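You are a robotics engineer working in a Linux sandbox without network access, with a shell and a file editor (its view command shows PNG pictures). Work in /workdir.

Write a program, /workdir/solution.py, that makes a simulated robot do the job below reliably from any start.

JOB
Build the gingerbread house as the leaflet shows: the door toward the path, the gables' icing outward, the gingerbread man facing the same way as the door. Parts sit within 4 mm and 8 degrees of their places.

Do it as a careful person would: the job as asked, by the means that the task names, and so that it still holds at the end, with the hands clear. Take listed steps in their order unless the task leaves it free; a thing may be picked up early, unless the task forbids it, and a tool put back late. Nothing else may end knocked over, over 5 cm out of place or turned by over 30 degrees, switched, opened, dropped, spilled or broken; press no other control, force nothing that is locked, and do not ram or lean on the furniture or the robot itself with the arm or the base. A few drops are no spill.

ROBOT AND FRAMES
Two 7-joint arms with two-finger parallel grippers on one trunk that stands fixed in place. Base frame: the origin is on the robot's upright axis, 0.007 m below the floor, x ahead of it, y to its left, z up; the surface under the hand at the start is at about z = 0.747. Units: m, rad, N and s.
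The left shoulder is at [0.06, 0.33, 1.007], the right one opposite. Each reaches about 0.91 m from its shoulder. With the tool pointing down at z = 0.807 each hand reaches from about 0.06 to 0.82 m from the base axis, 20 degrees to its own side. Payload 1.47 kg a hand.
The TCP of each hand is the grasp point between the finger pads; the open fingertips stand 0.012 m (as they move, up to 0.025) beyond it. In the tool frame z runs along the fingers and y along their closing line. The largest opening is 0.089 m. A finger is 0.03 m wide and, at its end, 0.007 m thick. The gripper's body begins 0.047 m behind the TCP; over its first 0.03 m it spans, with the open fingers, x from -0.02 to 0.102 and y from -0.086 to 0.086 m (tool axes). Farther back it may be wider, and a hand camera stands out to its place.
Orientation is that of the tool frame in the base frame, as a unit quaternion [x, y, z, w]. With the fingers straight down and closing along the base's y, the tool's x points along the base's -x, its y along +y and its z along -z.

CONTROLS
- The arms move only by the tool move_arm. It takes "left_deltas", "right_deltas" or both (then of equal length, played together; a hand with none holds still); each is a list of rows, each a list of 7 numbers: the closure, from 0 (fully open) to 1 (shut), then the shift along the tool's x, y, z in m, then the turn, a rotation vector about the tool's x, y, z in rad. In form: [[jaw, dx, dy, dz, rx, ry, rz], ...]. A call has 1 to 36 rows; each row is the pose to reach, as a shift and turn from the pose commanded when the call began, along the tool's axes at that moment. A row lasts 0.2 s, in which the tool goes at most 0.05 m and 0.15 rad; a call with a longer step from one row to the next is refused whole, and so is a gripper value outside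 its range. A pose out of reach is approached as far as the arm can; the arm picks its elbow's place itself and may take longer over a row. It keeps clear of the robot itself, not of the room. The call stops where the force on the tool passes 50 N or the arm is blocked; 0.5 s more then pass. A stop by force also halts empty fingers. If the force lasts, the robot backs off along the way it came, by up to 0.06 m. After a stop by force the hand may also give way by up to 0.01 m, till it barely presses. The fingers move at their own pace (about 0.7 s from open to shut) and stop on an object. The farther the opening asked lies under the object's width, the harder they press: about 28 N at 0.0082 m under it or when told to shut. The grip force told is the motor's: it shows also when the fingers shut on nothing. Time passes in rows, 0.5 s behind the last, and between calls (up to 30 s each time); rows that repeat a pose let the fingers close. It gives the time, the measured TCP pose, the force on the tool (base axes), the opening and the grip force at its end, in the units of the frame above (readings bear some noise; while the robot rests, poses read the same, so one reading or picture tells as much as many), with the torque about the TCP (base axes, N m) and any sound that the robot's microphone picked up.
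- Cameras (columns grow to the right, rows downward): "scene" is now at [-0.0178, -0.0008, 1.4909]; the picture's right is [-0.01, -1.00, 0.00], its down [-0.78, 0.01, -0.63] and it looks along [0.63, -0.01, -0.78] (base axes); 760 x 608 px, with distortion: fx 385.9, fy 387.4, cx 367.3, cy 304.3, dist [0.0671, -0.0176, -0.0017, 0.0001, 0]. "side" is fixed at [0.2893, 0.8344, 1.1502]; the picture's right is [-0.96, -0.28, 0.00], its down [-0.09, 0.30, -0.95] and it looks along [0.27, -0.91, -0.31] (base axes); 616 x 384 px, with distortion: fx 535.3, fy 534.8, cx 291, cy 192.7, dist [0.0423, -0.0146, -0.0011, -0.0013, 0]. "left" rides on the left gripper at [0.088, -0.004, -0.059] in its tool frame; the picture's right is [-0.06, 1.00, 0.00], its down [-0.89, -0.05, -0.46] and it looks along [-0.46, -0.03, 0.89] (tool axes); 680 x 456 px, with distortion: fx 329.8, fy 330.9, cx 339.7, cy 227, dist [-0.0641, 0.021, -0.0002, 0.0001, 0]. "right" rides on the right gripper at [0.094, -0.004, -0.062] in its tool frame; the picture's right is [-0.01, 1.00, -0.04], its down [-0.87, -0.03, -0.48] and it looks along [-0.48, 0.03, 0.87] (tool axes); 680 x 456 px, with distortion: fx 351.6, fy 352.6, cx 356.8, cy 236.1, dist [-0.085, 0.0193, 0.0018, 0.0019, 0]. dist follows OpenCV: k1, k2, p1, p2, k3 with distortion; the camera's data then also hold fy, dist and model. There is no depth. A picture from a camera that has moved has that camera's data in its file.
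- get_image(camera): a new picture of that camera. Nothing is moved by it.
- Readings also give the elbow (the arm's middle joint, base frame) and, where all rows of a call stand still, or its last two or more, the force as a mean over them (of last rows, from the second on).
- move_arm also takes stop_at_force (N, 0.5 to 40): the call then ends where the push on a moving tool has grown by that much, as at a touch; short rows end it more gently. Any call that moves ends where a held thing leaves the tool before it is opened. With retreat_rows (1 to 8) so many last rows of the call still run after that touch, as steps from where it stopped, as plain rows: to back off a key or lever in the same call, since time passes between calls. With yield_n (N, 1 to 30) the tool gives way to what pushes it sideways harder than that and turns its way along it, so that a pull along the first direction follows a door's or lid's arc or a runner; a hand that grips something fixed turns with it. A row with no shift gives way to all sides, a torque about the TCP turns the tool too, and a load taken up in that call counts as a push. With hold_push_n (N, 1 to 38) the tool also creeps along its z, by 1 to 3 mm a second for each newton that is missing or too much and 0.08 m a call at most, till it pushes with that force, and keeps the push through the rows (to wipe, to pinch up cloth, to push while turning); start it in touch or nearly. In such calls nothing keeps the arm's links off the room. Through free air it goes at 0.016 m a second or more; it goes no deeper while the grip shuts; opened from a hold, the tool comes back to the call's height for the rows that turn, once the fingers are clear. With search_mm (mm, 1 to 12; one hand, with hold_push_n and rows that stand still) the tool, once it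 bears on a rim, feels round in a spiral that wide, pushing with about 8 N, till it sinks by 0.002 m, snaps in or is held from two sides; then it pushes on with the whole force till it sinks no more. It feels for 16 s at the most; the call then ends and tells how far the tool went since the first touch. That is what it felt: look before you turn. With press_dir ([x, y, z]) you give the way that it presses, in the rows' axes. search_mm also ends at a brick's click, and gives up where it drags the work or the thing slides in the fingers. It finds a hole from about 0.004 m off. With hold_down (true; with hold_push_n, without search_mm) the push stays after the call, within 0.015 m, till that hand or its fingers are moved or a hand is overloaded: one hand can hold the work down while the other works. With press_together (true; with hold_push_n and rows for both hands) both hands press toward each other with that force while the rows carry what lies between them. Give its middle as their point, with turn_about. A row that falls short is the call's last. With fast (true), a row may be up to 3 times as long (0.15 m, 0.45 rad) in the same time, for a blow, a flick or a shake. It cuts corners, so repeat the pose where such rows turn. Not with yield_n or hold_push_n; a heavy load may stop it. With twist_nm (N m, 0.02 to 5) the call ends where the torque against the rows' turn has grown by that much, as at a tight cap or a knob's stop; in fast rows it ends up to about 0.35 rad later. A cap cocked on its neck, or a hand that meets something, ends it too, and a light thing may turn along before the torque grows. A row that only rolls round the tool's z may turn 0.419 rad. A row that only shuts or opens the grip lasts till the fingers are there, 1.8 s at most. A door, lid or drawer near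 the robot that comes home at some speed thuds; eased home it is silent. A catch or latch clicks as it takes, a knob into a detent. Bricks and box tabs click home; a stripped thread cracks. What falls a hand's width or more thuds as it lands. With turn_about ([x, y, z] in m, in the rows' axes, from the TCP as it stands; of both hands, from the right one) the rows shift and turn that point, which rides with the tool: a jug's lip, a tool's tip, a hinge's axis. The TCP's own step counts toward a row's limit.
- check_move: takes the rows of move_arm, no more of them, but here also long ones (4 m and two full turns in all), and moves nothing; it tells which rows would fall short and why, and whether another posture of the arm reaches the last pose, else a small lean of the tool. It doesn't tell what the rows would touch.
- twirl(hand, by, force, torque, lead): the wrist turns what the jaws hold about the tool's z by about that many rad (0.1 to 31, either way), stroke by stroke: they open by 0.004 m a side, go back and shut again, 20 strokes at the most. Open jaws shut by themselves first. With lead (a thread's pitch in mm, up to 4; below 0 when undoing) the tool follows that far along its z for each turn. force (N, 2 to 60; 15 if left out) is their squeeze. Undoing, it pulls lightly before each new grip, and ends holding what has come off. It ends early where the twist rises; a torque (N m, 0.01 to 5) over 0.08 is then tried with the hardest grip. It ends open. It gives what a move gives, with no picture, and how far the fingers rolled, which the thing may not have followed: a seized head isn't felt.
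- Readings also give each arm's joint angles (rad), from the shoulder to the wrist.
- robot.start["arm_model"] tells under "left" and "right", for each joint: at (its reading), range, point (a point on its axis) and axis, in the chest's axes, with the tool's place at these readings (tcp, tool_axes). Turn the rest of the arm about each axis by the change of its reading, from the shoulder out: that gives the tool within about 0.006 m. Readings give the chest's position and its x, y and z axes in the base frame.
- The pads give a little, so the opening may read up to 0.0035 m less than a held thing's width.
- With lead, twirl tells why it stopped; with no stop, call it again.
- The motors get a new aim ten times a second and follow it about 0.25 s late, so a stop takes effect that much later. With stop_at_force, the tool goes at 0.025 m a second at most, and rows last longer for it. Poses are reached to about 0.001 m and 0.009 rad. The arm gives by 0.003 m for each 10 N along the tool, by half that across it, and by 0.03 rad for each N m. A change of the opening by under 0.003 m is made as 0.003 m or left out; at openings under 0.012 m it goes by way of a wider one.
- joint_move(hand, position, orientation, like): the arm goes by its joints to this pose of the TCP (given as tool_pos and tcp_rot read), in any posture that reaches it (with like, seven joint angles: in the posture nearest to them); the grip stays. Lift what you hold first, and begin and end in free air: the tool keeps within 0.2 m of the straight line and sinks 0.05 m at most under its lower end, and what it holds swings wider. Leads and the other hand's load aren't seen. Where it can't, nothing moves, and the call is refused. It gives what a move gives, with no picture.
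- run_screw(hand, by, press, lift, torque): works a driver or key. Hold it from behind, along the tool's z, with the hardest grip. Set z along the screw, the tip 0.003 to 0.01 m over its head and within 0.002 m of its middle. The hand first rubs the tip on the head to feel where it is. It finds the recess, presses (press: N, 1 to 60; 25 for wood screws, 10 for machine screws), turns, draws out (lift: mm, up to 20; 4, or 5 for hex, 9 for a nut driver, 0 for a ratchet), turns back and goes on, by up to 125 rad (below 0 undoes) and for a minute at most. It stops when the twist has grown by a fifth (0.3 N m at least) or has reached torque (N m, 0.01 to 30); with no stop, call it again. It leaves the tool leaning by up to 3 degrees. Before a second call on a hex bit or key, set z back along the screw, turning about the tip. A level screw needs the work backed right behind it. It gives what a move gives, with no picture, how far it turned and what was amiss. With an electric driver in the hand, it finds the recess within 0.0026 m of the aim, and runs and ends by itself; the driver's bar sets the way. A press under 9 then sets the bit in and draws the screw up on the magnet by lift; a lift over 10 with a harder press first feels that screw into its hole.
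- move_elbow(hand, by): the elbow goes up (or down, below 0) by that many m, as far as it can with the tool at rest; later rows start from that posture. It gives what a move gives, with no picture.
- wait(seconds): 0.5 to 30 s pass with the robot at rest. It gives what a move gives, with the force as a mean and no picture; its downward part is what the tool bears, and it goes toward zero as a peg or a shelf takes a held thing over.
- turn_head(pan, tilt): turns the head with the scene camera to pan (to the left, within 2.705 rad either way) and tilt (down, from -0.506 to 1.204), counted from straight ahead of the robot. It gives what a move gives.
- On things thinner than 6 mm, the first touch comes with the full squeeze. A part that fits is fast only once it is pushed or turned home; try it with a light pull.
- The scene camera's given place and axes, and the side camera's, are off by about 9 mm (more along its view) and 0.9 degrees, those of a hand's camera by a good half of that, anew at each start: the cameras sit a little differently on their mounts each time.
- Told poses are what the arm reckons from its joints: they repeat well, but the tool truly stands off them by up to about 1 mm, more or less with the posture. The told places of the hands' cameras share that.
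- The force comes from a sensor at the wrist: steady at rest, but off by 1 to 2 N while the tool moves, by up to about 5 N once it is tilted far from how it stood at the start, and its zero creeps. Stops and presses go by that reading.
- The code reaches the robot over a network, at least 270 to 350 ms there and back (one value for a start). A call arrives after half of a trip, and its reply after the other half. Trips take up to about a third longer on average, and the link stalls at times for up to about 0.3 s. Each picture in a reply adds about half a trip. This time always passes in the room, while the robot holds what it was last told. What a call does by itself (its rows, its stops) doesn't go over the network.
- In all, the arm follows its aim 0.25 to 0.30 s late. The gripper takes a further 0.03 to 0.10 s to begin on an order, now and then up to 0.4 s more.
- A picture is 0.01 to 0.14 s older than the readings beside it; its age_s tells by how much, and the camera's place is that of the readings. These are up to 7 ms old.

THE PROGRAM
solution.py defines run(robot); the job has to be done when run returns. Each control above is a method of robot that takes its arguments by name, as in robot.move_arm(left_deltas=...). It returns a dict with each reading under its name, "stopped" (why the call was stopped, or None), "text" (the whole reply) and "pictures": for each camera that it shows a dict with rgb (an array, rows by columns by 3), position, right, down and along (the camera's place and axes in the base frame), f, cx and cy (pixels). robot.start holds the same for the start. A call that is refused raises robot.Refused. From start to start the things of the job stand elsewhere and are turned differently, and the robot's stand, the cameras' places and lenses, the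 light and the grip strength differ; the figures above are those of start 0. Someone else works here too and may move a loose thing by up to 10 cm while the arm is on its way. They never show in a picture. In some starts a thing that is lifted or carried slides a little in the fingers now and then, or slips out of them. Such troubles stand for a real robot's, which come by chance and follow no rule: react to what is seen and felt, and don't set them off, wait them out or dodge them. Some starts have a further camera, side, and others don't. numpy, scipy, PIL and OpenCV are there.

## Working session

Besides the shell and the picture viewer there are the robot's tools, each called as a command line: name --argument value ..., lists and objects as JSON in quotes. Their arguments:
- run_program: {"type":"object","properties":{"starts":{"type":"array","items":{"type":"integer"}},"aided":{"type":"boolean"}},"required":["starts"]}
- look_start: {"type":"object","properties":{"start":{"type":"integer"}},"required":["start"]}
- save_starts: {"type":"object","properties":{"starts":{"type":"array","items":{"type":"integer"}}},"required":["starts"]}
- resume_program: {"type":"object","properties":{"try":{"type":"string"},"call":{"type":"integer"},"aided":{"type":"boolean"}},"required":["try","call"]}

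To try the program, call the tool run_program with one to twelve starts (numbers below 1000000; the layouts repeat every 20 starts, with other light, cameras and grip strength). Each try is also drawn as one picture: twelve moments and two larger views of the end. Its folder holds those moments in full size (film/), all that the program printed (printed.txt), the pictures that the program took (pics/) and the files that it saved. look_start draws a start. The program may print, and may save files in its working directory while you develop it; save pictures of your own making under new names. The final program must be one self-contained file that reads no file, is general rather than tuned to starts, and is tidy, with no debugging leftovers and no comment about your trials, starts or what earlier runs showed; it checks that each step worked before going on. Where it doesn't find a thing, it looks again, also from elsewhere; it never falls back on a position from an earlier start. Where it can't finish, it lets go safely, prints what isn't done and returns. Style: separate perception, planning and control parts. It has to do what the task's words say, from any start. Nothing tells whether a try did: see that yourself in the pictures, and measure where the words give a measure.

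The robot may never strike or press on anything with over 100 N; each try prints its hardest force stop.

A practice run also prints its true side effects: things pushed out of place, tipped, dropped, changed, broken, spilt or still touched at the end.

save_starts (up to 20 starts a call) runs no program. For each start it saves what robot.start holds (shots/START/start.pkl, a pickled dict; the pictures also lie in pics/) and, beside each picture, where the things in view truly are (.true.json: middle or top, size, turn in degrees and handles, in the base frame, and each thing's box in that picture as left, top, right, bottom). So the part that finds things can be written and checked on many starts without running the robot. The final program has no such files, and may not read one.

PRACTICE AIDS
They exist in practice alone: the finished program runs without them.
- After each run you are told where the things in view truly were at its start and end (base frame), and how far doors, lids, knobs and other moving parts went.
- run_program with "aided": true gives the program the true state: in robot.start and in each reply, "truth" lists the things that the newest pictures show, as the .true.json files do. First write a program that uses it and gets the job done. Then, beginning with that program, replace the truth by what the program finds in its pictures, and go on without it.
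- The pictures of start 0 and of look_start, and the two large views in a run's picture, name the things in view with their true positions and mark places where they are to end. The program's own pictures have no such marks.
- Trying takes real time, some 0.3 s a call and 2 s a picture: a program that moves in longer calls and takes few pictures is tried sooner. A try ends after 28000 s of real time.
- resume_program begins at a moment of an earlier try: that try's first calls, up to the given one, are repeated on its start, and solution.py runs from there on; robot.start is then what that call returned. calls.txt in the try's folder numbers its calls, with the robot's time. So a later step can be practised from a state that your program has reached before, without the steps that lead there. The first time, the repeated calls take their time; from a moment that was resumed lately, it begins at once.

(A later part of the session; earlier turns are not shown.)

```bash
cd /workdir && cat src/30_paths.py src/35_grips.py src/40_control.py
```

```text
# ======================================================================================
# Planning
# ======================================================================================

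SHOULDERS = {"left": np.array([0.06, 0.33, 1.007]), "right": np.array([0.06, -0.33, 1.007])}
UPPER_ARM, FOREARM, WRIST_OFFSET, TOOL_LENGTH = 0.2977, 0.3512, 0.076, 0.2468
HAND_DOWN = turn("y", 180)
IMPOSSIBLE = 1e3


def wrist_frame(side, positions, axes):
    """The two directions that the tool's roll is counted from, and the wrist as seen from the shoulder."""
    flange = positions - TOOL_LENGTH * axes - SHOULDERS[side]
    out = unit(flange - dot(flange, axes)[..., None] * axes)
    return out, np.cross(axes, out), flange - WRIST_OFFSET * out


def roll_of(side, poses):
    out, across, _ = wrist_frame(side, poses[..., :3, 3], poses[..., :3, 2])
    return np.arctan2(dot(poses[..., :3, 0], across), dot(poses[..., :3, 0], out))


def strain(side, poses):
    """How awkward tool poses are for an arm; IMPOSSIBLE or more where it cannot take them."""
    axes = poses[..., :3, 2]
    wrist = wrist_frame(side, poses[..., :3, 3], axes)[2]
    reach, roll = length(wrist), np.abs(roll_of(side, poses))
    corner = np.arccos(np.clip((FOREARM ** 2 + reach ** 2 - UPPER_ARM ** 2) / (2 * FOREARM * reach), -1, 1))
    pitch = corner + 0.22 - np.arcsin(wrist[..., 2] / reach)
    forearm = unit(wrist * (1, 1, 0)) * np.cos(pitch)[..., None] - UP * np.sin(pitch)[..., None]
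    bend = np.arccos(np.clip(dot(forearm, axes), -1, 1))
    across = -np.sign(SHOULDERS[side][1]) * (poses[..., 1, 3] - 0.15 * axes[..., 1])
    cost = (40 * np.maximum(0, reach - 0.59) + 30 * np.maximum(0, 0.25 - reach) + 3 * np.maximum(0, roll - 2.3)
            + 6 * np.maximum(0, 0.45 - bend) + 3 * np.maximum(0, bend - 1.9) + 2 * (1 + axes[..., 2])
            + 4 * np.maximum(0, across - 0.05))
    return cost + IMPOSSIBLE * ((reach > 0.638) | (reach < 0.17) | (roll > 2.85) | (axes[..., 2] > 0.15))


@cache
def gripper_points(opening, spacing=0.02):
    points = []
    for low, high in gripper_boxes(opening):
        counts = np.ceil((high - low) / spacing).astype(int) + 1
        cells = np.array(list(itertools.product(*map(range, counts))))
        outer = ((cells == 0) | (cells == counts - 1)).any(1)
        points.append(low + cells[outer] / (counts - 1) * (high - low))
    return np.concatenate(points)


def thinned(points, spacing):
    """About one of the points for each cell, the outermost where there is a choice."""
    points = points[np.argsort(-length(points - points.mean(0)))]
    return points[np.unique(np.floor(points / spacing), axis=0, return_index=True)[1]]


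class Relief:
    """The heights of all that stands on the table, widened by a margin."""
    CELL, CORNER, SIZE = 0.004, np.array([-0.1, -1.0]), (330, 500)

    def __init__(self, scene, margin, without=()):
        heights = np.full(self.SIZE, scene.table + scene.unseen, np.float32)
        points = scene.points(without)
        np.maximum.at(heights, self.cells(points), points[:, 2])
        size = 2 * int(round(margin / self.CELL)) + 1
        self.heights = cv2.dilate(heights, cv2.getStructuringElement(cv2.MORPH_ELLIPSE, (size, size)))

    def cells(self, points):
        index = np.clip(((points[..., :2] - self.CORNER) / self.CELL).astype(int), 0, np.array(self.SIZE) - 1)
        return index[..., 0], index[..., 1]

    def clearance(self, poses, points):
        """How far the points, carried by each of the poses, stay above it."""
        placed = points @ np.swapaxes(poses[..., :3, :3], -1, -2) + poses[..., None, :3, 3]
        return (placed[..., 2] - self.heights[self.cells(placed)]).min(-1)


def blended(side, start, end, positions, progress):
    """Tool poses at the positions, turning from start to end in a way that the wrist can follow."""
    axes = unit(start[:3, 2] + progress[:, None] * (end[:3, 2] - start[:3, 2]))
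    rolls = roll_of(side, start) + progress * (roll_of(side, end) - roll_of(side, start))
    out, across, _ = wrist_frame(side, positions, axes)
    sideways = out * np.cos(rolls)[:, None] + across * np.sin(rolls)[:, None]
    poses = np.tile(IDENTITY, (len(positions), 1, 1))
    poses[:, :3] = np.stack([sideways, np.cross(axes, sideways), axes, positions], -1)
    return poses


def routes(side, scene, start, end, opening, load=None, without=()):
    """Paths between two tool poses, the best first; load is the held part's points in the tool frame.

    The hand follows the relief. A part is brittle, so it goes round things rather than over them.
    """
    bodies = [(gripper_points(opening), Relief(scene, 0.012, without), 0.02 if load is None else 0.012)]
    if load is not None:
        bodies.append((thinned(load, 0.008), Relief(scene, 0.007, without), 0.011))
    a, b = start[:3, 3], end[:3, 3]
    share = np.linspace(0, 1, 61)
    ways = [((a + b) / 2, (0, 1))]
    if length(a - b) > 0.05:
        spread = np.arange(-0.2, 0.21, 0.05) if load is not None else (-0.2, -0.1, 0, 0.1)
        turns = ((0, 1), (0.45, 1), (0, 0.55), (0.35, 0.65)) if angle_between(start, end) > 25 else ((0, 1),)
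        ways += [((a + b) / 2 + (x, y, 0), span) for x in spread for y in spread for span in turns]
    found = []
    for via, (first, last) in ways:
        positions = np.stack([np.interp(share, (0, 0.5, 1), column) for column in zip(a, via, b)], 1)
        poses = blended(side, start, end, positions, np.clip((share - first) / (last - first), 0, 1))
        lack = np.max([margin - relief.clearance(poses, points) for points, relief, margin in bodies], 0)
        heights = positions[:, 2] + (np.maximum(lack, 0) if load is None else lack)
        heights[[0, -1]] = np.maximum(heights[[0, -1]], (a[2], b[2]))
        swing = length(np.diff(poses[:, :3, 0], axis=0))
        steps = length(np.diff(positions[:, :2], axis=0)) + 0.07 * swing
        along = np.r_[0, np.cumsum(steps)]
        poses[:, 2, 3] = (heights[None] - 1.2 * np.abs(along[:, None] - along[None])).max(1)
        poses = np.concatenate([start[None], poses, end[None]])
        steps = length(np.diff(poses[:, :3, 3], axis=0)) + np.r_[0, 0.07 * swing, 0]
        fall = 0.0
        if load is not None:
            fall = (poses[1:, 2, :3] @ bodies[1][0].T).min(1) + poses[1:, 2, 3] - scene.table
        awkward = strain(side, poses[1:-1])
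        found.append(((steps * (1 + fall / 0.02)).sum() + 0.2 * awkward.max(), len(found), poses))
        if load is None and len(found) == 1 and awkward.max() < 2.5 and lack.max() < 0.06:
            yield found.pop()[2]
    for cost, _, poses in sorted(found, key=lambda route: route[:2]):
        if cost < 0.2 * IMPOSSIBLE:
            yield poses


def viewpoints(side, scene, now, mount, opening, target, slant, azimuth, distance, roll=None):
    """Tool poses, the best first, that show the target from about that side, clear of the fingers."""
    def direction(tilt, around):
        return heading(around) * np.sin(np.radians(tilt)) + UP * np.cos(np.radians(tilt))

    wanted = direction(slant, azimuth)
    sides = [wanted] + [direction(tilt, around) for tilt in (8, 20, 32, 44) for around in range(0, 360, 20)]
    cameras = []
    for away in sides:
        right = unit(np.cross((1, 0, 0), away))
        camera = pose(np.array([right, np.cross(-away, right), -away]).T, target + distance * away)
        cameras += [camera @ turn("z", spin) @ turn("x", -6) for spin in range(0, 360, 20)]
    cameras = np.array(cameras)
    poses = cameras @ inverse(mount)
    astray = np.arccos(np.clip(unit(cameras[:, :3, 3] - target) @ wanted, -1, 1))
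    twist = np.abs(roll_of(side, poses) - (roll_of(side, now) if roll is None else roll))
    costs = 6 * astray + (0.25 if roll is None else 2) * twist + strain(side, poses)
    relief, points = Relief(scene, 0.02), gripper_points(opening)
    for k in np.argsort(costs):
        if costs[k] < IMPOSSIBLE and relief.clearance(poses[k], points) > 0.025:
            yield poses[k]


def parking(side):
    outward = np.sign(SHOULDERS[side][1])
    return shift(0.30, 0.50 * outward, 1.07) @ turn("z", 110 * outward) @ HAND_DOWN



HOVER = 0.055  # how far the tool stands back from a grip, before and after it
LIFT = 0.017  # enough to leave a rack, groove or cup
REGRIP = 5.0


@dataclass(eq=False)
class Grip:
    """The tool's pose in the part's frame, the width between the pads, and the opening that frees it."""
    tool: np.ndarray
    width: float
    opening: float
    penalty: float


@dataclass(eq=False)
class Move:
    """A part is taken where it is and comes down along the entry; all are poses of the part."""
    side: str
    grip: Grip
    origin: np.ndarray
    entry: list
    final: bool


def gaps(points, tool, opening):
    """How far the fingers, and the gripper's body, stay from the points."""
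    boxes = gripper_boxes(opening)
    local = carried(inverse(tool), points)
    local = local[((local > boxes.min((0, 1)) - 0.012) & (local < boxes.max((0, 1)) + 0.012)).all(1)]
    outside = np.maximum(np.maximum(boxes[:, :1] - local, local - boxes[:, 1:]), 0)
    distances = np.sqrt(dot(outside, outside).min(1, initial=1.0))
    return distances[:-3].min(), distances[-3:].min()


def floor_gaps(tool, opening, level):
    """How far the fingers, and the gripper's body, stay above the level."""
    heights = (gripper_boxes(opening) * tool[2, :3]).min(1).sum(1) + tool[2, 3] - level
    return heights[:-3].min(), heights[-3:].min()


def crowding(finger, body):
    if finger < 0.001 or body < 0.004:
        return IMPOSSIBLE
    return 1.5 * ramp(finger, 0.004, 0.001) + 2 * ramp(body, 0.012, 0.004)


@cache
def grips(shape):
    found, cell = [], 0.001
    for pinch in shape.pinches:
        patch = np.insert(filling(pinch.outline, cell), 1, 0, axis=1)
        opening = pinch.width + 2 * pinch.play
        for angle, offset in itertools.product(pinch.angles, pinch.offsets):
            frame = pose(position=patch.mean(0)) @ turn("y", angle) @ shift(x=offset)
            local = carried(inverse(frame), patch)
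            local = local[np.abs(local[:, 0]) < 0.015]
            local = local[np.argsort(local[:, 2])]
            for rank, area in enumerate(pinch.areas):
                covered = local[:round(area / cell ** 2)]
                if len(covered) < round(area / cell ** 2):
                    continue
                tool = pinch.frame @ frame @ shift(z=covered[-1, 2] + cell / 2 - fingertip(pinch.width))
                penalty = pinch.penalty + 0.7 * rank + 25 * abs(covered[:, 0].mean() + offset) + 5 * abs(offset)
                found += [Grip(way, pinch.width, opening, penalty) for way in (tool, tool @ turn("z", 180))
                          if min(gaps(shape.skin, way, opening)) > 0.0012
                          and min(gaps(shape.skin, way, pinch.width + 0.003)) > 0.0004]
    return found


def strains(side, tools):
    return np.maximum(strain(side, tools), strain(side, tools @ shift(z=-HOVER)))


def holding_costs(scene, part, way):
    """For each arm: the cost of each grip along a way that ends where the part rests, turned in each same way."""
    options = grips(part.shape)
    tools = np.array(way)[:, None, None] @ np.array(part.shape.same)[:, None] @ np.array([g.tool for g in options])
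    awkward = {side: np.maximum(strain(side, tools).max(0), strains(side, tools[-1])) for side in SHOULDERS}
    points, middle = scene.points(without=[part]), carried(way[-1], part.shape.middle)
    distances = length(points - middle)
    points = np.concatenate([points[distances < 0.09], thinned(points[distances < 0.38], 0.008)])
    crowded = np.full(tools.shape[1:3], IMPOSSIBLE)
    for same, k in np.argwhere(np.minimum(*awkward.values()) < IMPOSSIBLE):
        grip, poses = options[k], tools[:, same, k]
        states = [(poses[-1], grip.opening), (poses[-1] @ shift(z=-HOVER), grip.opening),
                  *((tool, grip.width) for tool in poses)]
        cost = max(crowding(*floor_gaps(tool, opening, scene.table)) for tool, opening in states)
        for tool, opening in states:
            cost = cost if cost >= IMPOSSIBLE else max(cost, crowding(*gaps(points, tool, opening)))
        crowded[same, k] = cost
    return {side: awkward[side] + crowded for side in SHOULDERS}


def free_spots(scene, near, count=14):
    """Free level places among the fixtures, where there is sure to be table."""
    hull = cv2.convexHull(np.concatenate([thing.points[:, :2] for thing in scene.fixtures]).astype(np.float32))
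    grid = np.array([(x, y, 0) for x in np.arange(0.25, 0.8, 0.015) for y in np.arange(-0.6, 0.6, 0.015)
                     if cv2.pointPolygonTest(hull, (x, y), True) > 0.03])
    grid[:, 2] = scene.ground(grid)
    rooms = np.zeros(len(grid))
    for margin in (0.03, 0.04, 0.05, 0.065, 0.08):
        relief = Relief(scene, margin)
        level = scene.ground(grid[:, None] + np.insert(arc(margin - 0.01), 2, 0, axis=1)).min(1) > grid[:, 2] - 0.002
        rooms[level & (relief.heights[relief.cells(grid)] < grid[:, 2] + 0.002)] = margin
    spots = []
    for k in np.argsort(0.1 * length(grid - near) - rooms):
        if rooms[k] and len(spots) < count and all(length(grid[k] - spot) > 0.06 for spot in spots):
            spots.append(grid[k])
    return spots


def resting_costs(scene, part):
    """Poses in which the part can be set down for a while, and for each arm the cost of each grip in each."""
    shape, options = part.shape, grips(part.shape)
    rest = replace(scene, parts=[other for other in scene.parts if other is not part])
    spots, yaws = free_spots(rest, part.middle), [turn("z", yaw) for yaw in range(0, 360, 20)]
    around, under = Relief(rest, 0.02), Relief(rest, 0.004)
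    places, costs = [], {side: [] for side in SHOULDERS}
    for down in shape.stands:
        tipped = resting(shape, down)
        skin = carried(tipped, shape.skin)
        poses = np.array([pose(position=spot) @ yaw for spot in spots for yaw in yaws]).reshape(-1, 4, 4)
        feet = skin[skin[:, 2] < 0.001] @ poses[:, :3, :3].transpose(0, 2, 1) + poses[:, None, :3, 3]
        poses = poses[(around.clearance(poses, thinned(skin, 0.008)) > -0.002)
                      & (np.abs(scene.ground(feet) - feet[..., 2]).max(1) < 0.002)] @ tipped
        crowded = np.full((len(poses), len(options)), IMPOSSIBLE)
        for k, grip in enumerate(options):
            cost = crowding(*floor_gaps(tipped @ grip.tool, grip.width, 0.0))
            if cost < IMPOSSIBLE:
                clear = under.clearance(poses @ grip.tool, gripper_points(grip.opening)) > 0.0005
                crowded[clear, k] = cost
        free = np.nonzero(crowded < IMPOSSIBLE)
        tools = poses[free[0]] @ np.array([grip.tool for grip in options])[free[1]]
        for side in SHOULDERS:
            costs[side].append(crowded + 3 * length(poses[:, :3, 3] - part.middle)[:, None])
            costs[side][-1][free] += strains(side, tools)
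        places.append(poses)
    return np.concatenate(places), {side: np.concatenate(costs[side]) for side in SHOULDERS}


def lowered(place):
    return [shift(z=LIFT) @ place, place]


def entry_to(shape, base, place):
    """The way in to a place on the base. A wall has little room between the gables: it comes from the side, turned."""
    way, outward = lowered(place), np.sign(place[0, 3])
    if shape is SIDE_WALL:
        way = [shift(x=0.055 * outward) @ way[0] @ turn("z", 25), way[0] @ turn("z", 25), *way]
    if shape in (MAN, TREE):
        way = [shift(0.014 * outward, -0.022) @ way[0], *way]
    return [base.pose @ step for step in way]


def adapted(shape, place, base, house):
    """The gables go to the outer side of their grooves, and a wall midway between them as they stand."""
    if shape in GABLES:
        return place @ shift(y=-0.0005)
    if shape is SIDE_WALL:
        middle = np.mean([carried(inverse(base.pose), part.middle)[1] for part in house[:len(GABLES)]])
        return shift(y=middle - RIDGE_Y) @ place
    return place


def trial_path(side, start, tools):
    """A plain path through the tool poses, to ask the arm about."""
    share, path = np.linspace(0, 1, 9), [start]
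    for tool in tools:
        above = shift(z=0.04) @ tool @ shift(z=-HOVER)
        path += [*blended(side, path[-1], above, np.linspace(path[-1][:3, 3], above[:3, 3], 9), share), tool, above]
    return path[1:]


def moves(scene, part, entry):
    """Moves that bring the part nearer to the end of the entry, the best first, with their costs."""
    shape, options = part.shape, grips(part.shape)
    penalties = np.array([grip.penalty for grip in options])
    taking, giving = holding_costs(scene, part, lowered(part.pose)), holding_costs(scene, part, entry)
    direct = {side: taking[side].min(0) + penalties + giving[side].min(0) for side in SHOULDERS}

    def move(side, k, way, final):
        return Move(side, options[k], part.pose @ shape.same[taking[side][:, k].argmin()], way, final)

    found = [(direct[side][k], move(side, k, [step @ shape.same[giving[side][:, k].argmin()] for step in entry], True))
             for side in SHOULDERS for k in np.flatnonzero(direct[side] < IMPOSSIBLE)]
    found.sort(key=lambda item: item[0])
    while found and found[0][0] < REGRIP + 1:
        yield found.pop(0)

    places, costs = resting_costs(scene, part)
    onward = {side: giving[side].min(0) for side in SHOULDERS}
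    for _ in range(4 * bool(len(places))):
        worth = REGRIP + np.min([(costs[side] + penalties + onward[side]).min(1) for side in SHOULDERS], 0)
        onward = {side: np.minimum(onward[side], (costs[side] + worth[:, None]).min(0)) for side in SHOULDERS}
    for side in SHOULDERS if len(places) else ():
        totals = taking[side].min(0) + penalties + costs[side] + worth[:, None]
        found += [(totals[place, k], move(side, k, lowered(places[place]), False))
                  for place, k in enumerate(totals.argmin(1)) if totals[place, k] < IMPOSSIBLE]
    yield from sorted(found, key=lambda item: item[0])


def ways_to_set_down(scene, part, side, grip):
    """Entries to free places for a part that is held by the grip, the best first."""
    places, costs = resting_costs(scene, part)
    costs = costs[side][:, grips(part.shape).index(grip)] + REGRIP * (places[:, 2, 2] < 0.9)
    return [lowered(places[k]) for k in np.argsort(costs) if costs[k] < IMPOSSIBLE]


# ======================================================================================
# Control
# ======================================================================================

FULL_OPENING = 0.089
SQUEEZE = 0.0055  # an opening so far under a part's width holds it without breaking it
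MOST_ROWS = 36


class Trouble(Exception):
    """A step did not go as planned."""


def in_steps(poses, step, turning=7.0):
    """The path through the poses, cut into rows of at most that length and turn."""
    poses = np.array(poses)
    sizes = [max(length(b[:3, 3] - a[:3, 3]) / step, angle_between(a, b) / turning) + 1e-6
             for a, b in zip(poses, poses[1:])]
    along = np.r_[0, np.cumsum(sizes)]
    bends = dot(*(unit(np.diff(poses[:, :3, 3], axis=0))[part] for part in (slice(1, None), slice(-1))))
    corners = [0, *along[1:-1][(bends < 0.85) & (np.minimum(sizes[1:], sizes[:-1]) > 0.01)], along[-1]]
    rows = []
    for first, last in zip(corners, corners[1:]):
        for mark in np.linspace(first, last, int(np.ceil(last - first)) + 1)[1:]:
            k = min(np.searchsorted(along, mark), len(sizes))
            a, b, share = poses[k - 1], poses[k], (mark - along[k - 1]) / sizes[k - 1]
            swing = Rotation.from_matrix(a[:3, :3].T @ b[:3, :3]).as_rotvec()
            rows.append(pose(a[:3, :3] @ Rotation.from_rotvec(share * swing).as_matrix(),
                             a[:3, 3] + share * (b[:3, 3] - a[:3, 3])))
    return rows


class Arm:
    """One arm. Rows count from the commanded pose, which is tracked as aim; pose is the measured one."""

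    def __init__(self, robot, side):
        self.robot, self.side = robot, side
        self.read(robot.start)
        self.aim = self.pose
        self.opening = FULL_OPENING
        self.holding = False

    def read(self, reply):
        rotation = Rotation.from_quat(reply[f"{self.side}_tcp_rot"]).as_matrix()
        self.pose = pose(rotation, reply[f"{self.side}_tool_pos"])
        self.width = reply[f"{self.side}_width"]
        self.squeeze = reply[f"{self.side}_gripper_force"]

    def deltas(self, poses):
        jaw = np.clip(1 - self.opening / FULL_OPENING, 0, 1)
        steps = inverse(self.aim) @ np.array(poses)
        turns = Rotation.from_matrix(steps[:, :3, :3]).as_rotvec()
        for before, this in zip(turns, turns[1:]):  # count on past half a turn
            this[:] = min(this, this - 2 * np.pi * unit(this), key=lambda option: length(option - before))
        return {f"{self.side}_deltas": np.c_[np.full(len(steps), jaw), steps[:, :3, 3], turns].tolist()}

    def can_follow(self, poses):
        rows = in_steps([self.aim, *poses], 0.05)
        rows = [rows[k] for k in np.unique(np.linspace(0, len(rows) - 1, MOST_ROWS).round().astype(int))]
        try:
            return "fall short" not in self.robot.check_move(**self.deltas(rows))["text"]
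        except self.robot.Refused:
            return False

    def follow(self, poses, step=0.04, touch=None):
        """Moves through the poses and settles. With touch (N) it stops at such a push, and tells whether it did."""
        rows = in_steps([self.aim, *poses], step)
        rows += rows[-1:] * 2
        while rows:
            call = list(itertools.takewhile(lambda row: angle_between(row, self.aim) < 170, rows[:MOST_ROWS]))
            if self.send(call, touch):
                return True
            rows = rows[len(call):]
        return False

    def send(self, rows, touch=None):
        try:
            reply = self.robot.move_arm(**self.deltas(rows), **({"stop_at_force": touch} if touch else {}))
        except self.robot.Refused as refusal:
            raise Trouble(f"a move was refused: {refusal}") from None
        self.read(reply)
        stopped, travel = reply["stopped"] or "", (rows[-1] - self.aim)[:3, 3]
        touched, error = "as much as was asked" in stopped, difference(self.pose, rows[-1], rows[-1][:3, 3])
        arrived = not stopped and "out of reach" not in reply["text"] and length(error[:3]) < 0.008
        if arrived:  # the joints stick a little, so one reading moves the aim only part of the way
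            gains = np.repeat([min(0.3 + 5 * length(travel), 0.8), 0.2], 3)
            self.aim = about(rows[-1][:3, 3], screw(gains * error)) @ rows[-1]
        elif touched and angle_between(self.aim, rows[-1]) < 2:
            self.aim = pose(position=unit(travel) * dot((self.pose - self.aim)[:3, 3], unit(travel))) @ self.aim
        else:
            self.aim = self.pose
        if self.holding and ("left the tool" in stopped or self.squeeze < 2.5):
            self.holding = False
            raise Trouble("the part slipped out of the fingers")
        if not (arrived or touched):
            raise Trouble(f"the {self.side} arm was held up")
        return touched

    def unwind(self):
        """Turns the wrist away from the end of its range."""
        model = self.robot.start["arm_model"][self.side]
        wound = model["at"][6] * np.sign(np.dot(model["axis"][6], model["tool_axes"][2]))
        self.follow([self.aim @ turn("z", np.degrees(np.clip(wound, -1.8, 1.8) - wound))])

    def open(self, opening):
        self.holding = False
        if abs(opening - self.opening) > 0.001:
            self.opening = opening
            self.send([self.aim] * 2)

    def close_on(self, width):
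        """Grips, and tells whether something of that width is between the pads."""
        self.open(width - SQUEEZE)
        self.holding = self.squeeze > 4 and abs(self.width - width) < 0.004
        return self.holding


class Arms:
    """Both arms: one works while the other is parked."""

    def __init__(self, robot, scene):
        self.scene = scene
        self.both = {side: Arm(robot, side) for side in SHOULDERS}

    def take_turn(self, side):
        self.park(self.other(side))
        return self.both[side]

    def other(self, side):
        return next(arm for arm in self.both.values() if arm.side != side)

    def park(self, arm):
        if length((arm.pose - parking(arm.side))[:3, 3]) > 0.02:
            self.go(arm, parking(arm.side))

    def go(self, arm, target, load=None):
        """Travels clear of all things; load is the held part's points in the tool frame."""
        for path in itertools.islice(routes(arm.side, self.scene, arm.aim, target, arm.opening, load), 4):
            if arm.can_follow(path[1:]):
                arm.follow(path[1:], 0.04 if load is None else 0.025)
                return
        raise Trouble(f"the {arm.side} arm found no way")
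```

```bash
cd /workdir && cat src/50_survey.py src/60_job.py dev/trace.py dev/replay.py build.py
```

```text
# ======================================================================================
# The job
# ======================================================================================

# Viewpoints round the base, as the wrist's roll, the slant, the side and the distance.
CALIBRATION_VIEWS = ((2.2, 35, -20, 0.30), (1.1, 12, -90, 0.26), (0, 12, 180, 0.32), (0, 35, 0, 0.30),
                     (-1.1, 38, 70, 0.27), (-2.2, 8, 0, 0.30))
# Viewpoints over a stretch of table, as the place along it, the slant and the side.
SCAN_VIEWS = ((-0.09, 30, -90), (-0.06, 10, 0), (-0.09, 35, 70), (0, 28, 180), (0.08, 35, -90), (0.06, 5, 0),
              (0.08, 35, 90), (0, 30, 0))


class Surveyor:
    """Takes pictures and keeps the scene up to date."""

    def __init__(self, robot, scene, arms):
        self.robot, self.scene, self.arms = robot, scene, arms
        self.cameras = {name: Camera() for name in ("scene", *SHOULDERS)}
        self.mounts = {side: inverse(arm.pose) @ camera_pose(robot.start["pictures"][side])
                       for side, arm in arms.both.items()}

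    def picture(self, arm):
        picture = self.robot.get_image(camera=arm.side)["pictures"][arm.side]
        arm.pose = camera_pose(picture) @ inverse(self.mounts[arm.side])
        return View(picture, self.cameras[arm.side], Thing(gripper(round(arm.width, 3), False), arm.pose))

    def head_picture(self, pan, tilt):
        self.robot.turn_head(pan=pan, tilt=tilt)
        return View(self.robot.get_image(camera="scene")["pictures"]["scene"], self.cameras["scene"])

    def look(self, arm, target, slant, azimuth, distance, roll=None):
        """A list with a view of the target from about that side, or an empty one."""
        options = viewpoints(arm.side, self.scene, arm.aim, self.mounts[arm.side], arm.opening, target, slant,
                             azimuth, distance, roll)
        for tool in itertools.islice(options, 6):
            with suppress(Trouble):
                self.arms.go(arm, tool)
                return [self.picture(arm)]
        return []

    def find_fixtures(self):
        """Finds the base, the boards and the leaflet, and corrects the hands' cameras on the base."""
        scene = self.scene
        for pan, tilt in ((0, 0.9), (0.35, 0.8), (-0.35, 0.8), (0, 1.1), (0, 0.65)):
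            view, scene.fixtures = self.head_picture(pan, tilt), []
            for shape in (BASE, RACK_BOARD, ROOF_BOARD, LEAFLET):
                scene.fixtures += filter(None, [find_fixture(shape, view, scene.table, scene.fixtures)])
            if scene.fixture(BASE) and self.calibrate():
                return
        raise Trouble("the house base was not found")

    def calibrate(self):
        base, views = self.scene.fixture(BASE), []
        for side, outward in (("right", -1), ("left", 1)):
            arm, home = self.arms.take_turn(side), bearing(SHOULDERS[side] - base.middle)
            for roll, slant, azimuth, distance in CALIBRATION_VIEWS:
                views += self.look(arm, base.middle, slant, home + outward * azimuth, distance, -outward * roll)
        found = calibrated(base, views)
        if found:
            offset = pose(position=found.middle - base.middle)
            for thing in self.scene.fixtures:
                thing.pose = offset @ thing.pose
            base.pose, self.scene.table = found.pose, found.pose[2, 3] - SLAB
        return bool(found)

    def scan(self, frame, stretch):
        """Views of a stretch of table along the frame's y, and its corners. Parts that are gone are struck off."""
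        scene, centre = self.scene, frame[:3, 3]
        arm = self.arms.take_turn(min(SHOULDERS, key=lambda side: length(SHOULDERS[side] - centre)))
        views = [view for place, slant, azimuth in SCAN_VIEWS for view in self.look(
            arm, carried(frame, (0, stretch * place, 0.03)), slant, bearing(frame[:3, 0]) + azimuth, 0.27)]
        for board in filter(None, map(scene.fixture, (RACK_BOARD, ROOF_BOARD))):
            if length(board.middle - centre) < 0.05:
                board.pose = refitted_board(board, views, scene.things(without=[board]), scene.table).pose
        for part in [part for part in scene.parts if length(part.middle - centre) < 0.2]:
            if self.confirm(part, views) is False:
                scene.parts.remove(part)
        return views, carried(frame, np.insert(rectangle(0.17, 0.16 + 0.07 * stretch), 2, 0, axis=1))[:, :2]

    def search(self, near=None):
        """Finds the missing parts: first near the given point, then on the boards, then all over the table."""
        scene = self.scene
        rounds = [[(board.pose, 1.0) for board in map(scene.fixture, (ROOF_BOARD, RACK_BOARD)) if board]]
        rounds += [[(shift(x, y, scene.table), 1.0)] for y in (0, 0.33, -0.33) for x in (0.62, 0.35)]
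        if near is not None:
            rounds.sort(key=lambda frames: min((length((frame[:3, 3] - near)[:2]) for frame, _ in frames), default=0))
            rounds.insert(0, [(shift(*near[:2], scene.table), 0.3)])
        scene.unseen = 0.11
        for frames in rounds:
            scans = [self.scan(*frame) for frame in frames]
            for stage, scan in itertools.product(STAGES, scans):
                if scene.missing() and len(scan[0]) > 1:
                    find_parts(scene, *scan, *stage)
            if not scene.missing():
                scene.unseen = 0.0
                return
        raise Trouble("not found: " + ", ".join(shape.name for shape in scene.missing()))

    def witness(self, arm, part):
        """Brings the other hand to where it sees a held part's side, and gives its view."""
        other, hand = self.arms.other(arm.side), Thing(gripper(round(arm.width, 3), True), arm.pose)
        home, normal = bearing(SHOULDERS[other.side] - part.middle), bearing(arm.pose[:3, 1])
        off = (home - normal + 90) % 180 - 90
        self.scene.visitors = [hand, part]
        views = self.look(other, part.middle, 58, home - off + np.clip(off, -45, 45), 0.3)
        self.scene.visitors = []
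        return views

    def confirm(self, part, views):
        """Whether the part is about where it was thought to be, which corrects that; None if too little shows."""
        others = self.scene.things(without=[part])
        if visible_share(part, views, others) < 0.1:
            return None
        found = refitted(part, views, others)
        if found.score > 0.85 * LIKELY:
            part.pose = found.pose
        return bool(found.score > 0.85 * LIKELY)

    def confirm_base(self, views, others=()):
        """Whether the base is about where it was thought to be; the house goes with it when that is corrected."""
        scene = self.scene
        base, house = scene.fixture(BASE), scene.house()
        found = fitted(base, views, [*scene.things(without=[base]), *others], STANDING, (8, 5, 3, 2))
        if found.score > 0.85 * LIKELY:
            motion = found.pose @ inverse(base.pose)
            for thing in [base, *filter(None, house)]:
                thing.pose = motion @ thing.pose
        return found.score > 0.85 * LIKELY


# Shifts (along and across the part) to try, in turn, when it lands on a rim.
FEELING = ((0, 0), (1, 0), (-1, 0), (0, 1), (0, -1), (1, 1), (-1, -1), (1, -1), (-1, 1), (2, 0), (-2, 0), (0, 2),
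           (0, -2))


class Builder:
    """Fills the places in the leaflet's order, one checked move at a time."""

    def __init__(self, robot):
        self.scene = Scene(table=0.745, unseen=0.17)
        self.arms = Arms(robot, self.scene)
        self.surveyor = Surveyor(robot, self.scene, self.arms)
        self.held = None  # the part in the fingers, with its pose in the tool frame

    def build(self):
        for arm in self.arms.both.values():
            arm.unwind()
            self.arms.park(arm)
        self.surveyor.find_fixtures()
        self.surveyor.search()
        attempts = [0] * len(STEPS)
        while None in self.scene.house() or not self.inspect():
            step = self.scene.house().index(None)
            attempts[step] += 1
            if attempts[step] > 9:
                raise Trouble(f"the {STEPS[step][0].name} would not go in its place")
            self.advance(step)

    def advance(self, step):
        """Moves a part into the step's place, or to where it can be gripped better."""
        part, move = self.plan(step)
        arm = self.arms.both[move.side]
        try:
            self.take(arm, part, move)
            self.put(arm, part, move)
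        except Trouble as trouble:
            print(f"{part.shape.name}: {trouble}")
            self.recover(arm, part, move)
        else:
            self.check(arm, part)

    def plan(self, step):
        scene, (shape, place) = self.scene, STEPS[step]
        base, house = scene.fixture(BASE), scene.house()
        entry = entry_to(shape, base, adapted(shape, place, base, house))
        parts = [part for part in scene.parts if part.shape is shape and part not in house]
        refused = []
        options = [zip(moves(scene, part, entry), itertools.repeat(part)) for part in parts]
        for (_, move), part in heapq.merge(*options, key=lambda option: option[0][0]):
            tools = [where @ move.grip.tool for where in (move.origin, move.entry[-1])]
            if len(refused) < 25 and not any(side == move.side and max(map(angle_between, tools, others)) < 20
                                             for side, others in refused):
                arm = self.arms.take_turn(move.side)
                if arm.can_follow(trial_path(arm.side, arm.aim, tools)):
                    return part, move
                refused.append((move.side, tools))
        raise Trouble(f"the {shape.name} cannot be gripped where it is")

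    def take(self, arm, part, move):
        grip = move.grip
        tool = inverse(part.pose) @ move.origin @ grip.tool
        arm.open(grip.opening)
        self.arms.go(arm, part.pose @ tool @ shift(z=-HOVER))
        for back in (0.035, 0.0):
            if not self.surveyor.confirm(part, [self.surveyor.picture(arm)]):
                raise Trouble("it is not where it was")
            if arm.follow([part.pose @ tool @ shift(z=-back)], 0.008, touch=4):
                raise Trouble("the fingers met something")
        if not arm.close_on(grip.width):
            raise Trouble("the fingers missed it")
        x, _, z = (inverse(arm.pose) @ part.pose @ tool)[:3, 3]
        self.scene.parts.remove(part)
        self.held = Thing(part.shape, shift(x, 0, z) @ inverse(grip.tool))
        arm.follow([shift(z=LIFT) @ arm.aim], 0.005)

    def tool_for(self, place):
        return place @ inverse(self.held.pose)

    def sight(self, arm, on_base, witnessed=False):
        """Measures the held part, and the base with it; if witnessed, the other hand looks too."""
        scene, surveyor = self.scene, self.surveyor
        views = surveyor.witness(arm, Thing(self.held.shape, arm.pose @ self.held.pose)) if witnessed else []
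        own = surveyor.picture(arm)
        part = Thing(self.held.shape, arm.pose @ self.held.pose)
        if on_base and not surveyor.confirm_base([own], [part]):
            raise Trouble("the base is not where it was")
        base = scene.fixture(BASE)
        for view in views:
            view.visitor = Thing(gripper(round(arm.width, 3), True), arm.pose)
            if on_base:
                anchor(view, base, [*scene.things(without=[base]), part])
        self.held.pose = inverse(arm.pose) @ fitted_in_hand(part, arm.pose, [own, *views], scene.things()).pose

    def put(self, arm, part, move):
        base = self.scene.fixture(BASE)
        *way, seat = [inverse(base.pose) @ place for place in move.entry]
        self.arms.go(arm, shift(z=0.008) @ self.tool_for(base.pose @ way[0]), self.held.points)
        self.sight(arm, move.final, witnessed=move.final)
        for place in way:
            if arm.follow([self.tool_for(base.pose @ place)], 0.006, touch=4):
                raise Trouble("it met something on its way in")
            self.sight(arm, move.final)
        along, across = (0.0006, 0.0006) if part.shape is STICK else (0.002, 0.001)
        for x, y in FEELING:
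            aside = pose(position=(base.pose @ seat)[:3, :3] @ (x * along, y * across, 0) * (1, 1, 0))
            height = self.lower(arm, aside @ base.pose @ seat)
            if height < 0.0045 or not move.final:
                break
            arm.follow([shift(z=max(0.003, LIFT - height)) @ arm.aim], 0.004)
            self.sight(arm, True, witnessed=True)
        else:
            raise Trouble("it does not go in")
        part.pose = base.pose @ seat
        self.release(arm, part, move.grip)

    def lower(self, arm, place):
        """Lowers the held part until it touches, and tells how high over the place it stays."""
        tool = self.tool_for(place)
        arm.follow([shift(z=max(0.0, (arm.aim - tool)[2, 3])) @ tool], 0.004)
        if not arm.follow([shift(z=-0.007) @ tool], 0.0012, touch=5):
            raise Trouble("nothing bears it")
        return (arm.pose - tool)[2, 3]

    def release(self, arm, part, grip):
        self.held = None
        self.scene.parts.append(part)
        arm.open(grip.opening)
        arm.follow([arm.aim @ shift(z=-HOVER)], 0.012)

    def recover(self, arm, part, move):
        """Ends with free fingers and with all parts found."""
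        if arm.holding:
            with suppress(Trouble):
                self.set_aside(arm, part, move)
        near = part.middle if self.held is None else carried(arm.pose, self.held.middle)
        self.let_go(arm, move.grip.opening)
        self.surveyor.search(near)

    def set_aside(self, arm, part, move):
        base = self.scene.fixture(BASE)
        if min(length((arm.pose @ self.held.pose - place)[:3, 3]) for place in move.entry) < 0.03:
            nearest = np.argmin([length((arm.pose @ self.held.pose - place)[:3, 3]) for place in move.entry[:-1]])
            arm.follow([self.tool_for(place) for place in move.entry[nearest::-1]], 0.006, touch=8)
        part.pose = arm.pose @ self.held.pose
        for entry in ways_to_set_down(self.scene, part, arm.side, move.grip)[:4]:
            if arm.can_follow(trial_path(arm.side, arm.aim, [self.tool_for(entry[-1])])):
                return self.put(arm, part, replace(move, entry=entry, final=False))

    def let_go(self, arm, opening):
        """Sets down what is still held right where it is, and draws the hand back."""
        with suppress(Trouble):
            if arm.holding:
                arm.follow([shift(z=-0.2) @ arm.aim], 0.002, touch=3)
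        self.held = None
        with suppress(Trouble):
            arm.open(opening)
            arm.follow([arm.aim @ shift(z=-HOVER)], 0.012)

    def check(self, arm, part):
        """Looks at a part that was just let go, and at its neighbours."""
        scene, surveyor = self.scene, self.surveyor
        outward = part.middle - carried(scene.fixture(BASE).pose, (0, RIDGE_Y - 0.005, 0))
        views = [surveyor.picture(arm), *surveyor.look(self.arms.take_turn(arm.side), part.middle, 40, bearing(outward), 0.23)]
        surveyor.confirm_base(views)
        doubted = [other for other in scene.parts
                   if length(other.middle - part.middle) < 0.12 and surveyor.confirm(other, views) is False]
        if doubted:
            surveyor.search(doubted[0].middle)

    def inspect(self):
        """Looks at the house from all sides, and tells whether all parts are in their places."""
        self.surveyor.search(self.scene.fixture(BASE).middle)
        return None not in self.scene.house()

    def finish(self):
        for arm in self.arms.both.values():
            with suppress(Trouble):
                self.arms.park(arm)
        undone = [shape.name for (shape, _), part in zip(STEPS, self.scene.house()) if part is None]
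        print("Not in place: " + ", ".join(undone) if undone else "The gingerbread house is built.")


def run(robot):
    builder = Builder(robot)
    try:
        builder.build()
    except Trouble as trouble:
        print(f"Stopped: {trouble}.")
    builder.finish()
import pickle as _pk, time as _time, traceback as _tb
np.set_printoptions(precision=1,suppress=True,linewidth=200)
_LOG=[];_S=dict(t=0,n=0,truth=None,echo=False)
def log(*a):
    s='%4d %5.0f '%(_S['n'],_S['t'])+' '.join(map(str,a));_LOG.append(s)
    if _S['echo']: print(s)
class Recorder:
    def __init__(s,robot): s.r=robot;s.start=robot.start;s.Refused=robot.Refused;s.rec=[('start',{},s.pack(robot.start))]
    def pack(s,rep):
        rep=dict(rep);rep['pictures']={k:dict(p,rgb=cv2.imencode('.png',p['rgb'],[cv2.IMWRITE_PNG_COMPRESSION,1])[1]) for k,p in (rep.get('pictures') or {}).items()};return rep
    def __getattr__(s,name):
        def f(**kw):
            _S['n']+=1
            try: rep=getattr(s.r,name)(**kw)
            except s.Refused as e: s.rec.append((name,kw,str(e)));log('REFUSED',e);raise
            s.rec.append((name,kw,s.pack(rep)));_S['t']=rep.get('time',_S['t'])
            if name=='get_image': _S['truth']=rep.get('truth')
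            if name=='check_move' and 'fall short' in rep['text']: log('veto',rep['text'][:150])
            if name!='check_move':
                snd=[l for l in rep['text'].split('\n') if 'sound' in l.lower() or 'heard' in l.lower()]
                if snd or (rep.get('stopped') and 'as much as' not in rep['stopped']) or 'out of reach' in rep['text']: log('!!',rep.get('stopped'),snd,'OOR' if 'out of reach' in rep['text'] else '')
            return rep
        return f
def _vs(thing):
    c=[t for t in _S['truth'] or [] if t['name'].split()[-1]==thing.shape.name.split()[-1]]
    if not c: return ''
    t=min(c,key=lambda t:length(t['centre']-thing.middle))
    return 'TRUTH-me %s tilt %d/%.1f'%(((t['centre']-thing.middle)@thing.pose[:3,:3]*1e3),t.get('tilt',0),np.degrees(np.arccos(min(1,thing.pose[2,2]))))
def _d(a,b,c,R):
    d=difference(a,b,c);return '%s %s'%(d[:3]@R*1e3,np.degrees(d[3:]@R))
def _wrap(cls,name):
    def deco(g):
        f=getattr(cls,name) if cls else globals()[name]
        def h(*a,**k): return g(f,*a,**k)
        setattr(cls,name,h) if cls else globals().__setitem__(name,h)
    return deco
@_wrap(Builder,'plan')
def _(f,s,step,*a):
    log('=====',step,STEPS[step][0].name);t=_time.time();part,m=f(s,step,*a);T=m.origin@m.grip.tool;U=m.entry[-1]@m.grip.tool
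    log('plan',m.side,'w%.0f pen%.1f tilt %.0f>%.0f'%(m.grip.width*1e3,m.grip.penalty,np.degrees(np.arccos(-T[2,2].clip(-1,1))),np.degrees(np.arccos(-U[2,2].clip(-1,1)))),'from',part.middle*1e3,'' if m.final else 'REGRIP %s'%(m.entry[-1][:3,3]*1e3),'%.0fs'%(_time.time()-t));return part,m
@_wrap(None,'refitted')
def _(f,th,views,others):
    r=f(th,views,others);log('  refit',th.shape.name,len(views),'%.2f'%r.score,_d(r.pose,th.pose,th.middle,th.pose[:3,:3]),_vs(r));return r
@_wrap(None,'fitted_in_hand')
def _(f,th,tool,views,others):
    r=f(th,tool,views,others);log('  hand',len(views),'%.2f'%r.score,_d(r.pose,th.pose,th.middle,th.pose[:3,:3]),_vs(r));return r
@_wrap(Surveyor,'confirm_base')
def _(f,s,views,*a):
    b=s.scene.fixture(BASE);P=b.pose;r=f(s,views,*a);log('  base',r,_d(b.pose,P,b.middle,P[:3,:3]));return r
@_wrap(Builder,'lower')
def _(f,s,arm,place):
    r=f(s,arm,place);log('  lower %.1f'%(r*1e3),'err',_d(arm.pose@s.held.pose,place,place[:3,3],place[:3,:3]));return r
@_wrap(Arm,'close_on')
def _(f,s,w):
    r=f(s,w);log('  close',r,s.width,s.squeeze);return r
@_wrap(Surveyor,'scan')
def _(f,s,frame,*a):
    old=list(s.scene.parts);r=f(s,frame,*a)
    log('scan',frame[:3,3]*1e3,len(r[0]),'lost',[p.shape.name for p in old if p not in s.scene.parts]);return r
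@_wrap(None,'find_parts')
def _(f,scene,views,corners,*a):
    old=list(scene.parts);t=_time.time();f(scene,views,corners,*a);log('  stage',a,'%.0fs'%(_time.time()-t))
    for p in scene.parts:
        if p not in old: log('  found',p.shape.name,p.middle*1e3,'up',p.pose[2,:3].round(2).tolist(),'%.2f %.2f'%(support(p,views,scene.things(without=[p])),p.score))
@_wrap(None,'anchor')
def _(f,view,base,others):
    P=view.told;f(view,base,others);log('  anchor',_d(view.told,P,base.middle,base.pose[:3,:3]),'slant %.0f'%np.degrees(np.arccos(-view.pose[2,2])))
@_wrap(Trouble,'__init__')
def _(f,s,*a): log('TROUBLE',*a);return f(s,*a)
@_wrap(Builder,'finish')
def _(f,s):
    b=s.scene.fixture(BASE)
    if b:
        for (sh,pl),p in zip(STEPS,s.scene.house()):
            if p: log('final',sh.name,(p.middle-carried(b.pose@pl,sh.middle))@b.pose[:3,:3]*1e3)
    return f(s)
_run=run
def run(robot):
    r=Recorder(robot);t=_time.time()
    try: _run(r)
    except Exception: log(_tb.format_exc());print(_tb.format_exc()[-600:])
    finally:
        log('END real %.0f'%(_time.time()-t));open('log.txt','w').write('\n'.join(_LOG)+'\n');_pk.dump(r.rec,open('rec.pkl','wb'))
import pickle,cv2,sys,glob
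class End(BaseException): pass
class Replay:
    class Refused(Exception): pass
    def __init__(s,name,stop=None):
        s.rec=pickle.load(open(glob.glob(f'/workdir/runs/{name}/rec.pkl')[0],'rb'));s.k=0;s.start=s.unpack(s.rec[0][2]);s.stop=stop
    def unpack(s,rep): return dict(rep,pictures={k:dict(p,rgb=cv2.imdecode(p['rgb'],1)) for k,p in rep['pictures'].items()})
    def __getattr__(s,name):
        def f(**kw):
            s.k+=1
            if s.k>=len(s.rec) or s.rec[s.k][0]!=name or s.k==s.stop: raise End(s.k)
            rep=s.rec[s.k][2]
            if isinstance(rep,str): raise s.Refused(rep)
            return s.unpack(rep)
        return f
def load(name,stop=None,echo=False,patch=None):
    """replays; returns globals, builder, traceback frames"""
    src=open(f'/workdir/runs/{name}/solution.py').read() if patch=='old' else open('/workdir/dev/lib.py').read()+open('/workdir/dev/trace.py').read()
    import types;m=types.ModuleType('sol');sys.modules['sol']=m;g=m.__dict__;exec(src,g);g['_S']['echo']=echo
    if callable(patch): patch(g)
    r=g['Recorder'](Replay(name,stop));r.pack=lambda x:None;b=g['Builder'](r)
    try: b.build()
    except End as e: print('replay ends',e)
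    except g['Trouble'] as e: print('trouble',e)
    return g,b
if __name__=='__main__': load(sys.argv[1],int(sys.argv[2]) if len(sys.argv)>2 else None,True)
import glob,sys
def text(extra=()):
    return ''.join(open(f).read() for f in sorted(glob.glob('/workdir/src/*.py'))).rstrip()+'\n'+''.join('\n\n'+open(f).read() for f in extra)
if __name__=='__main__':
    open('/workdir/solution.py','w').write(text(sys.argv[1:]))
open('/workdir/dev/lib.py','w').write(text())
```

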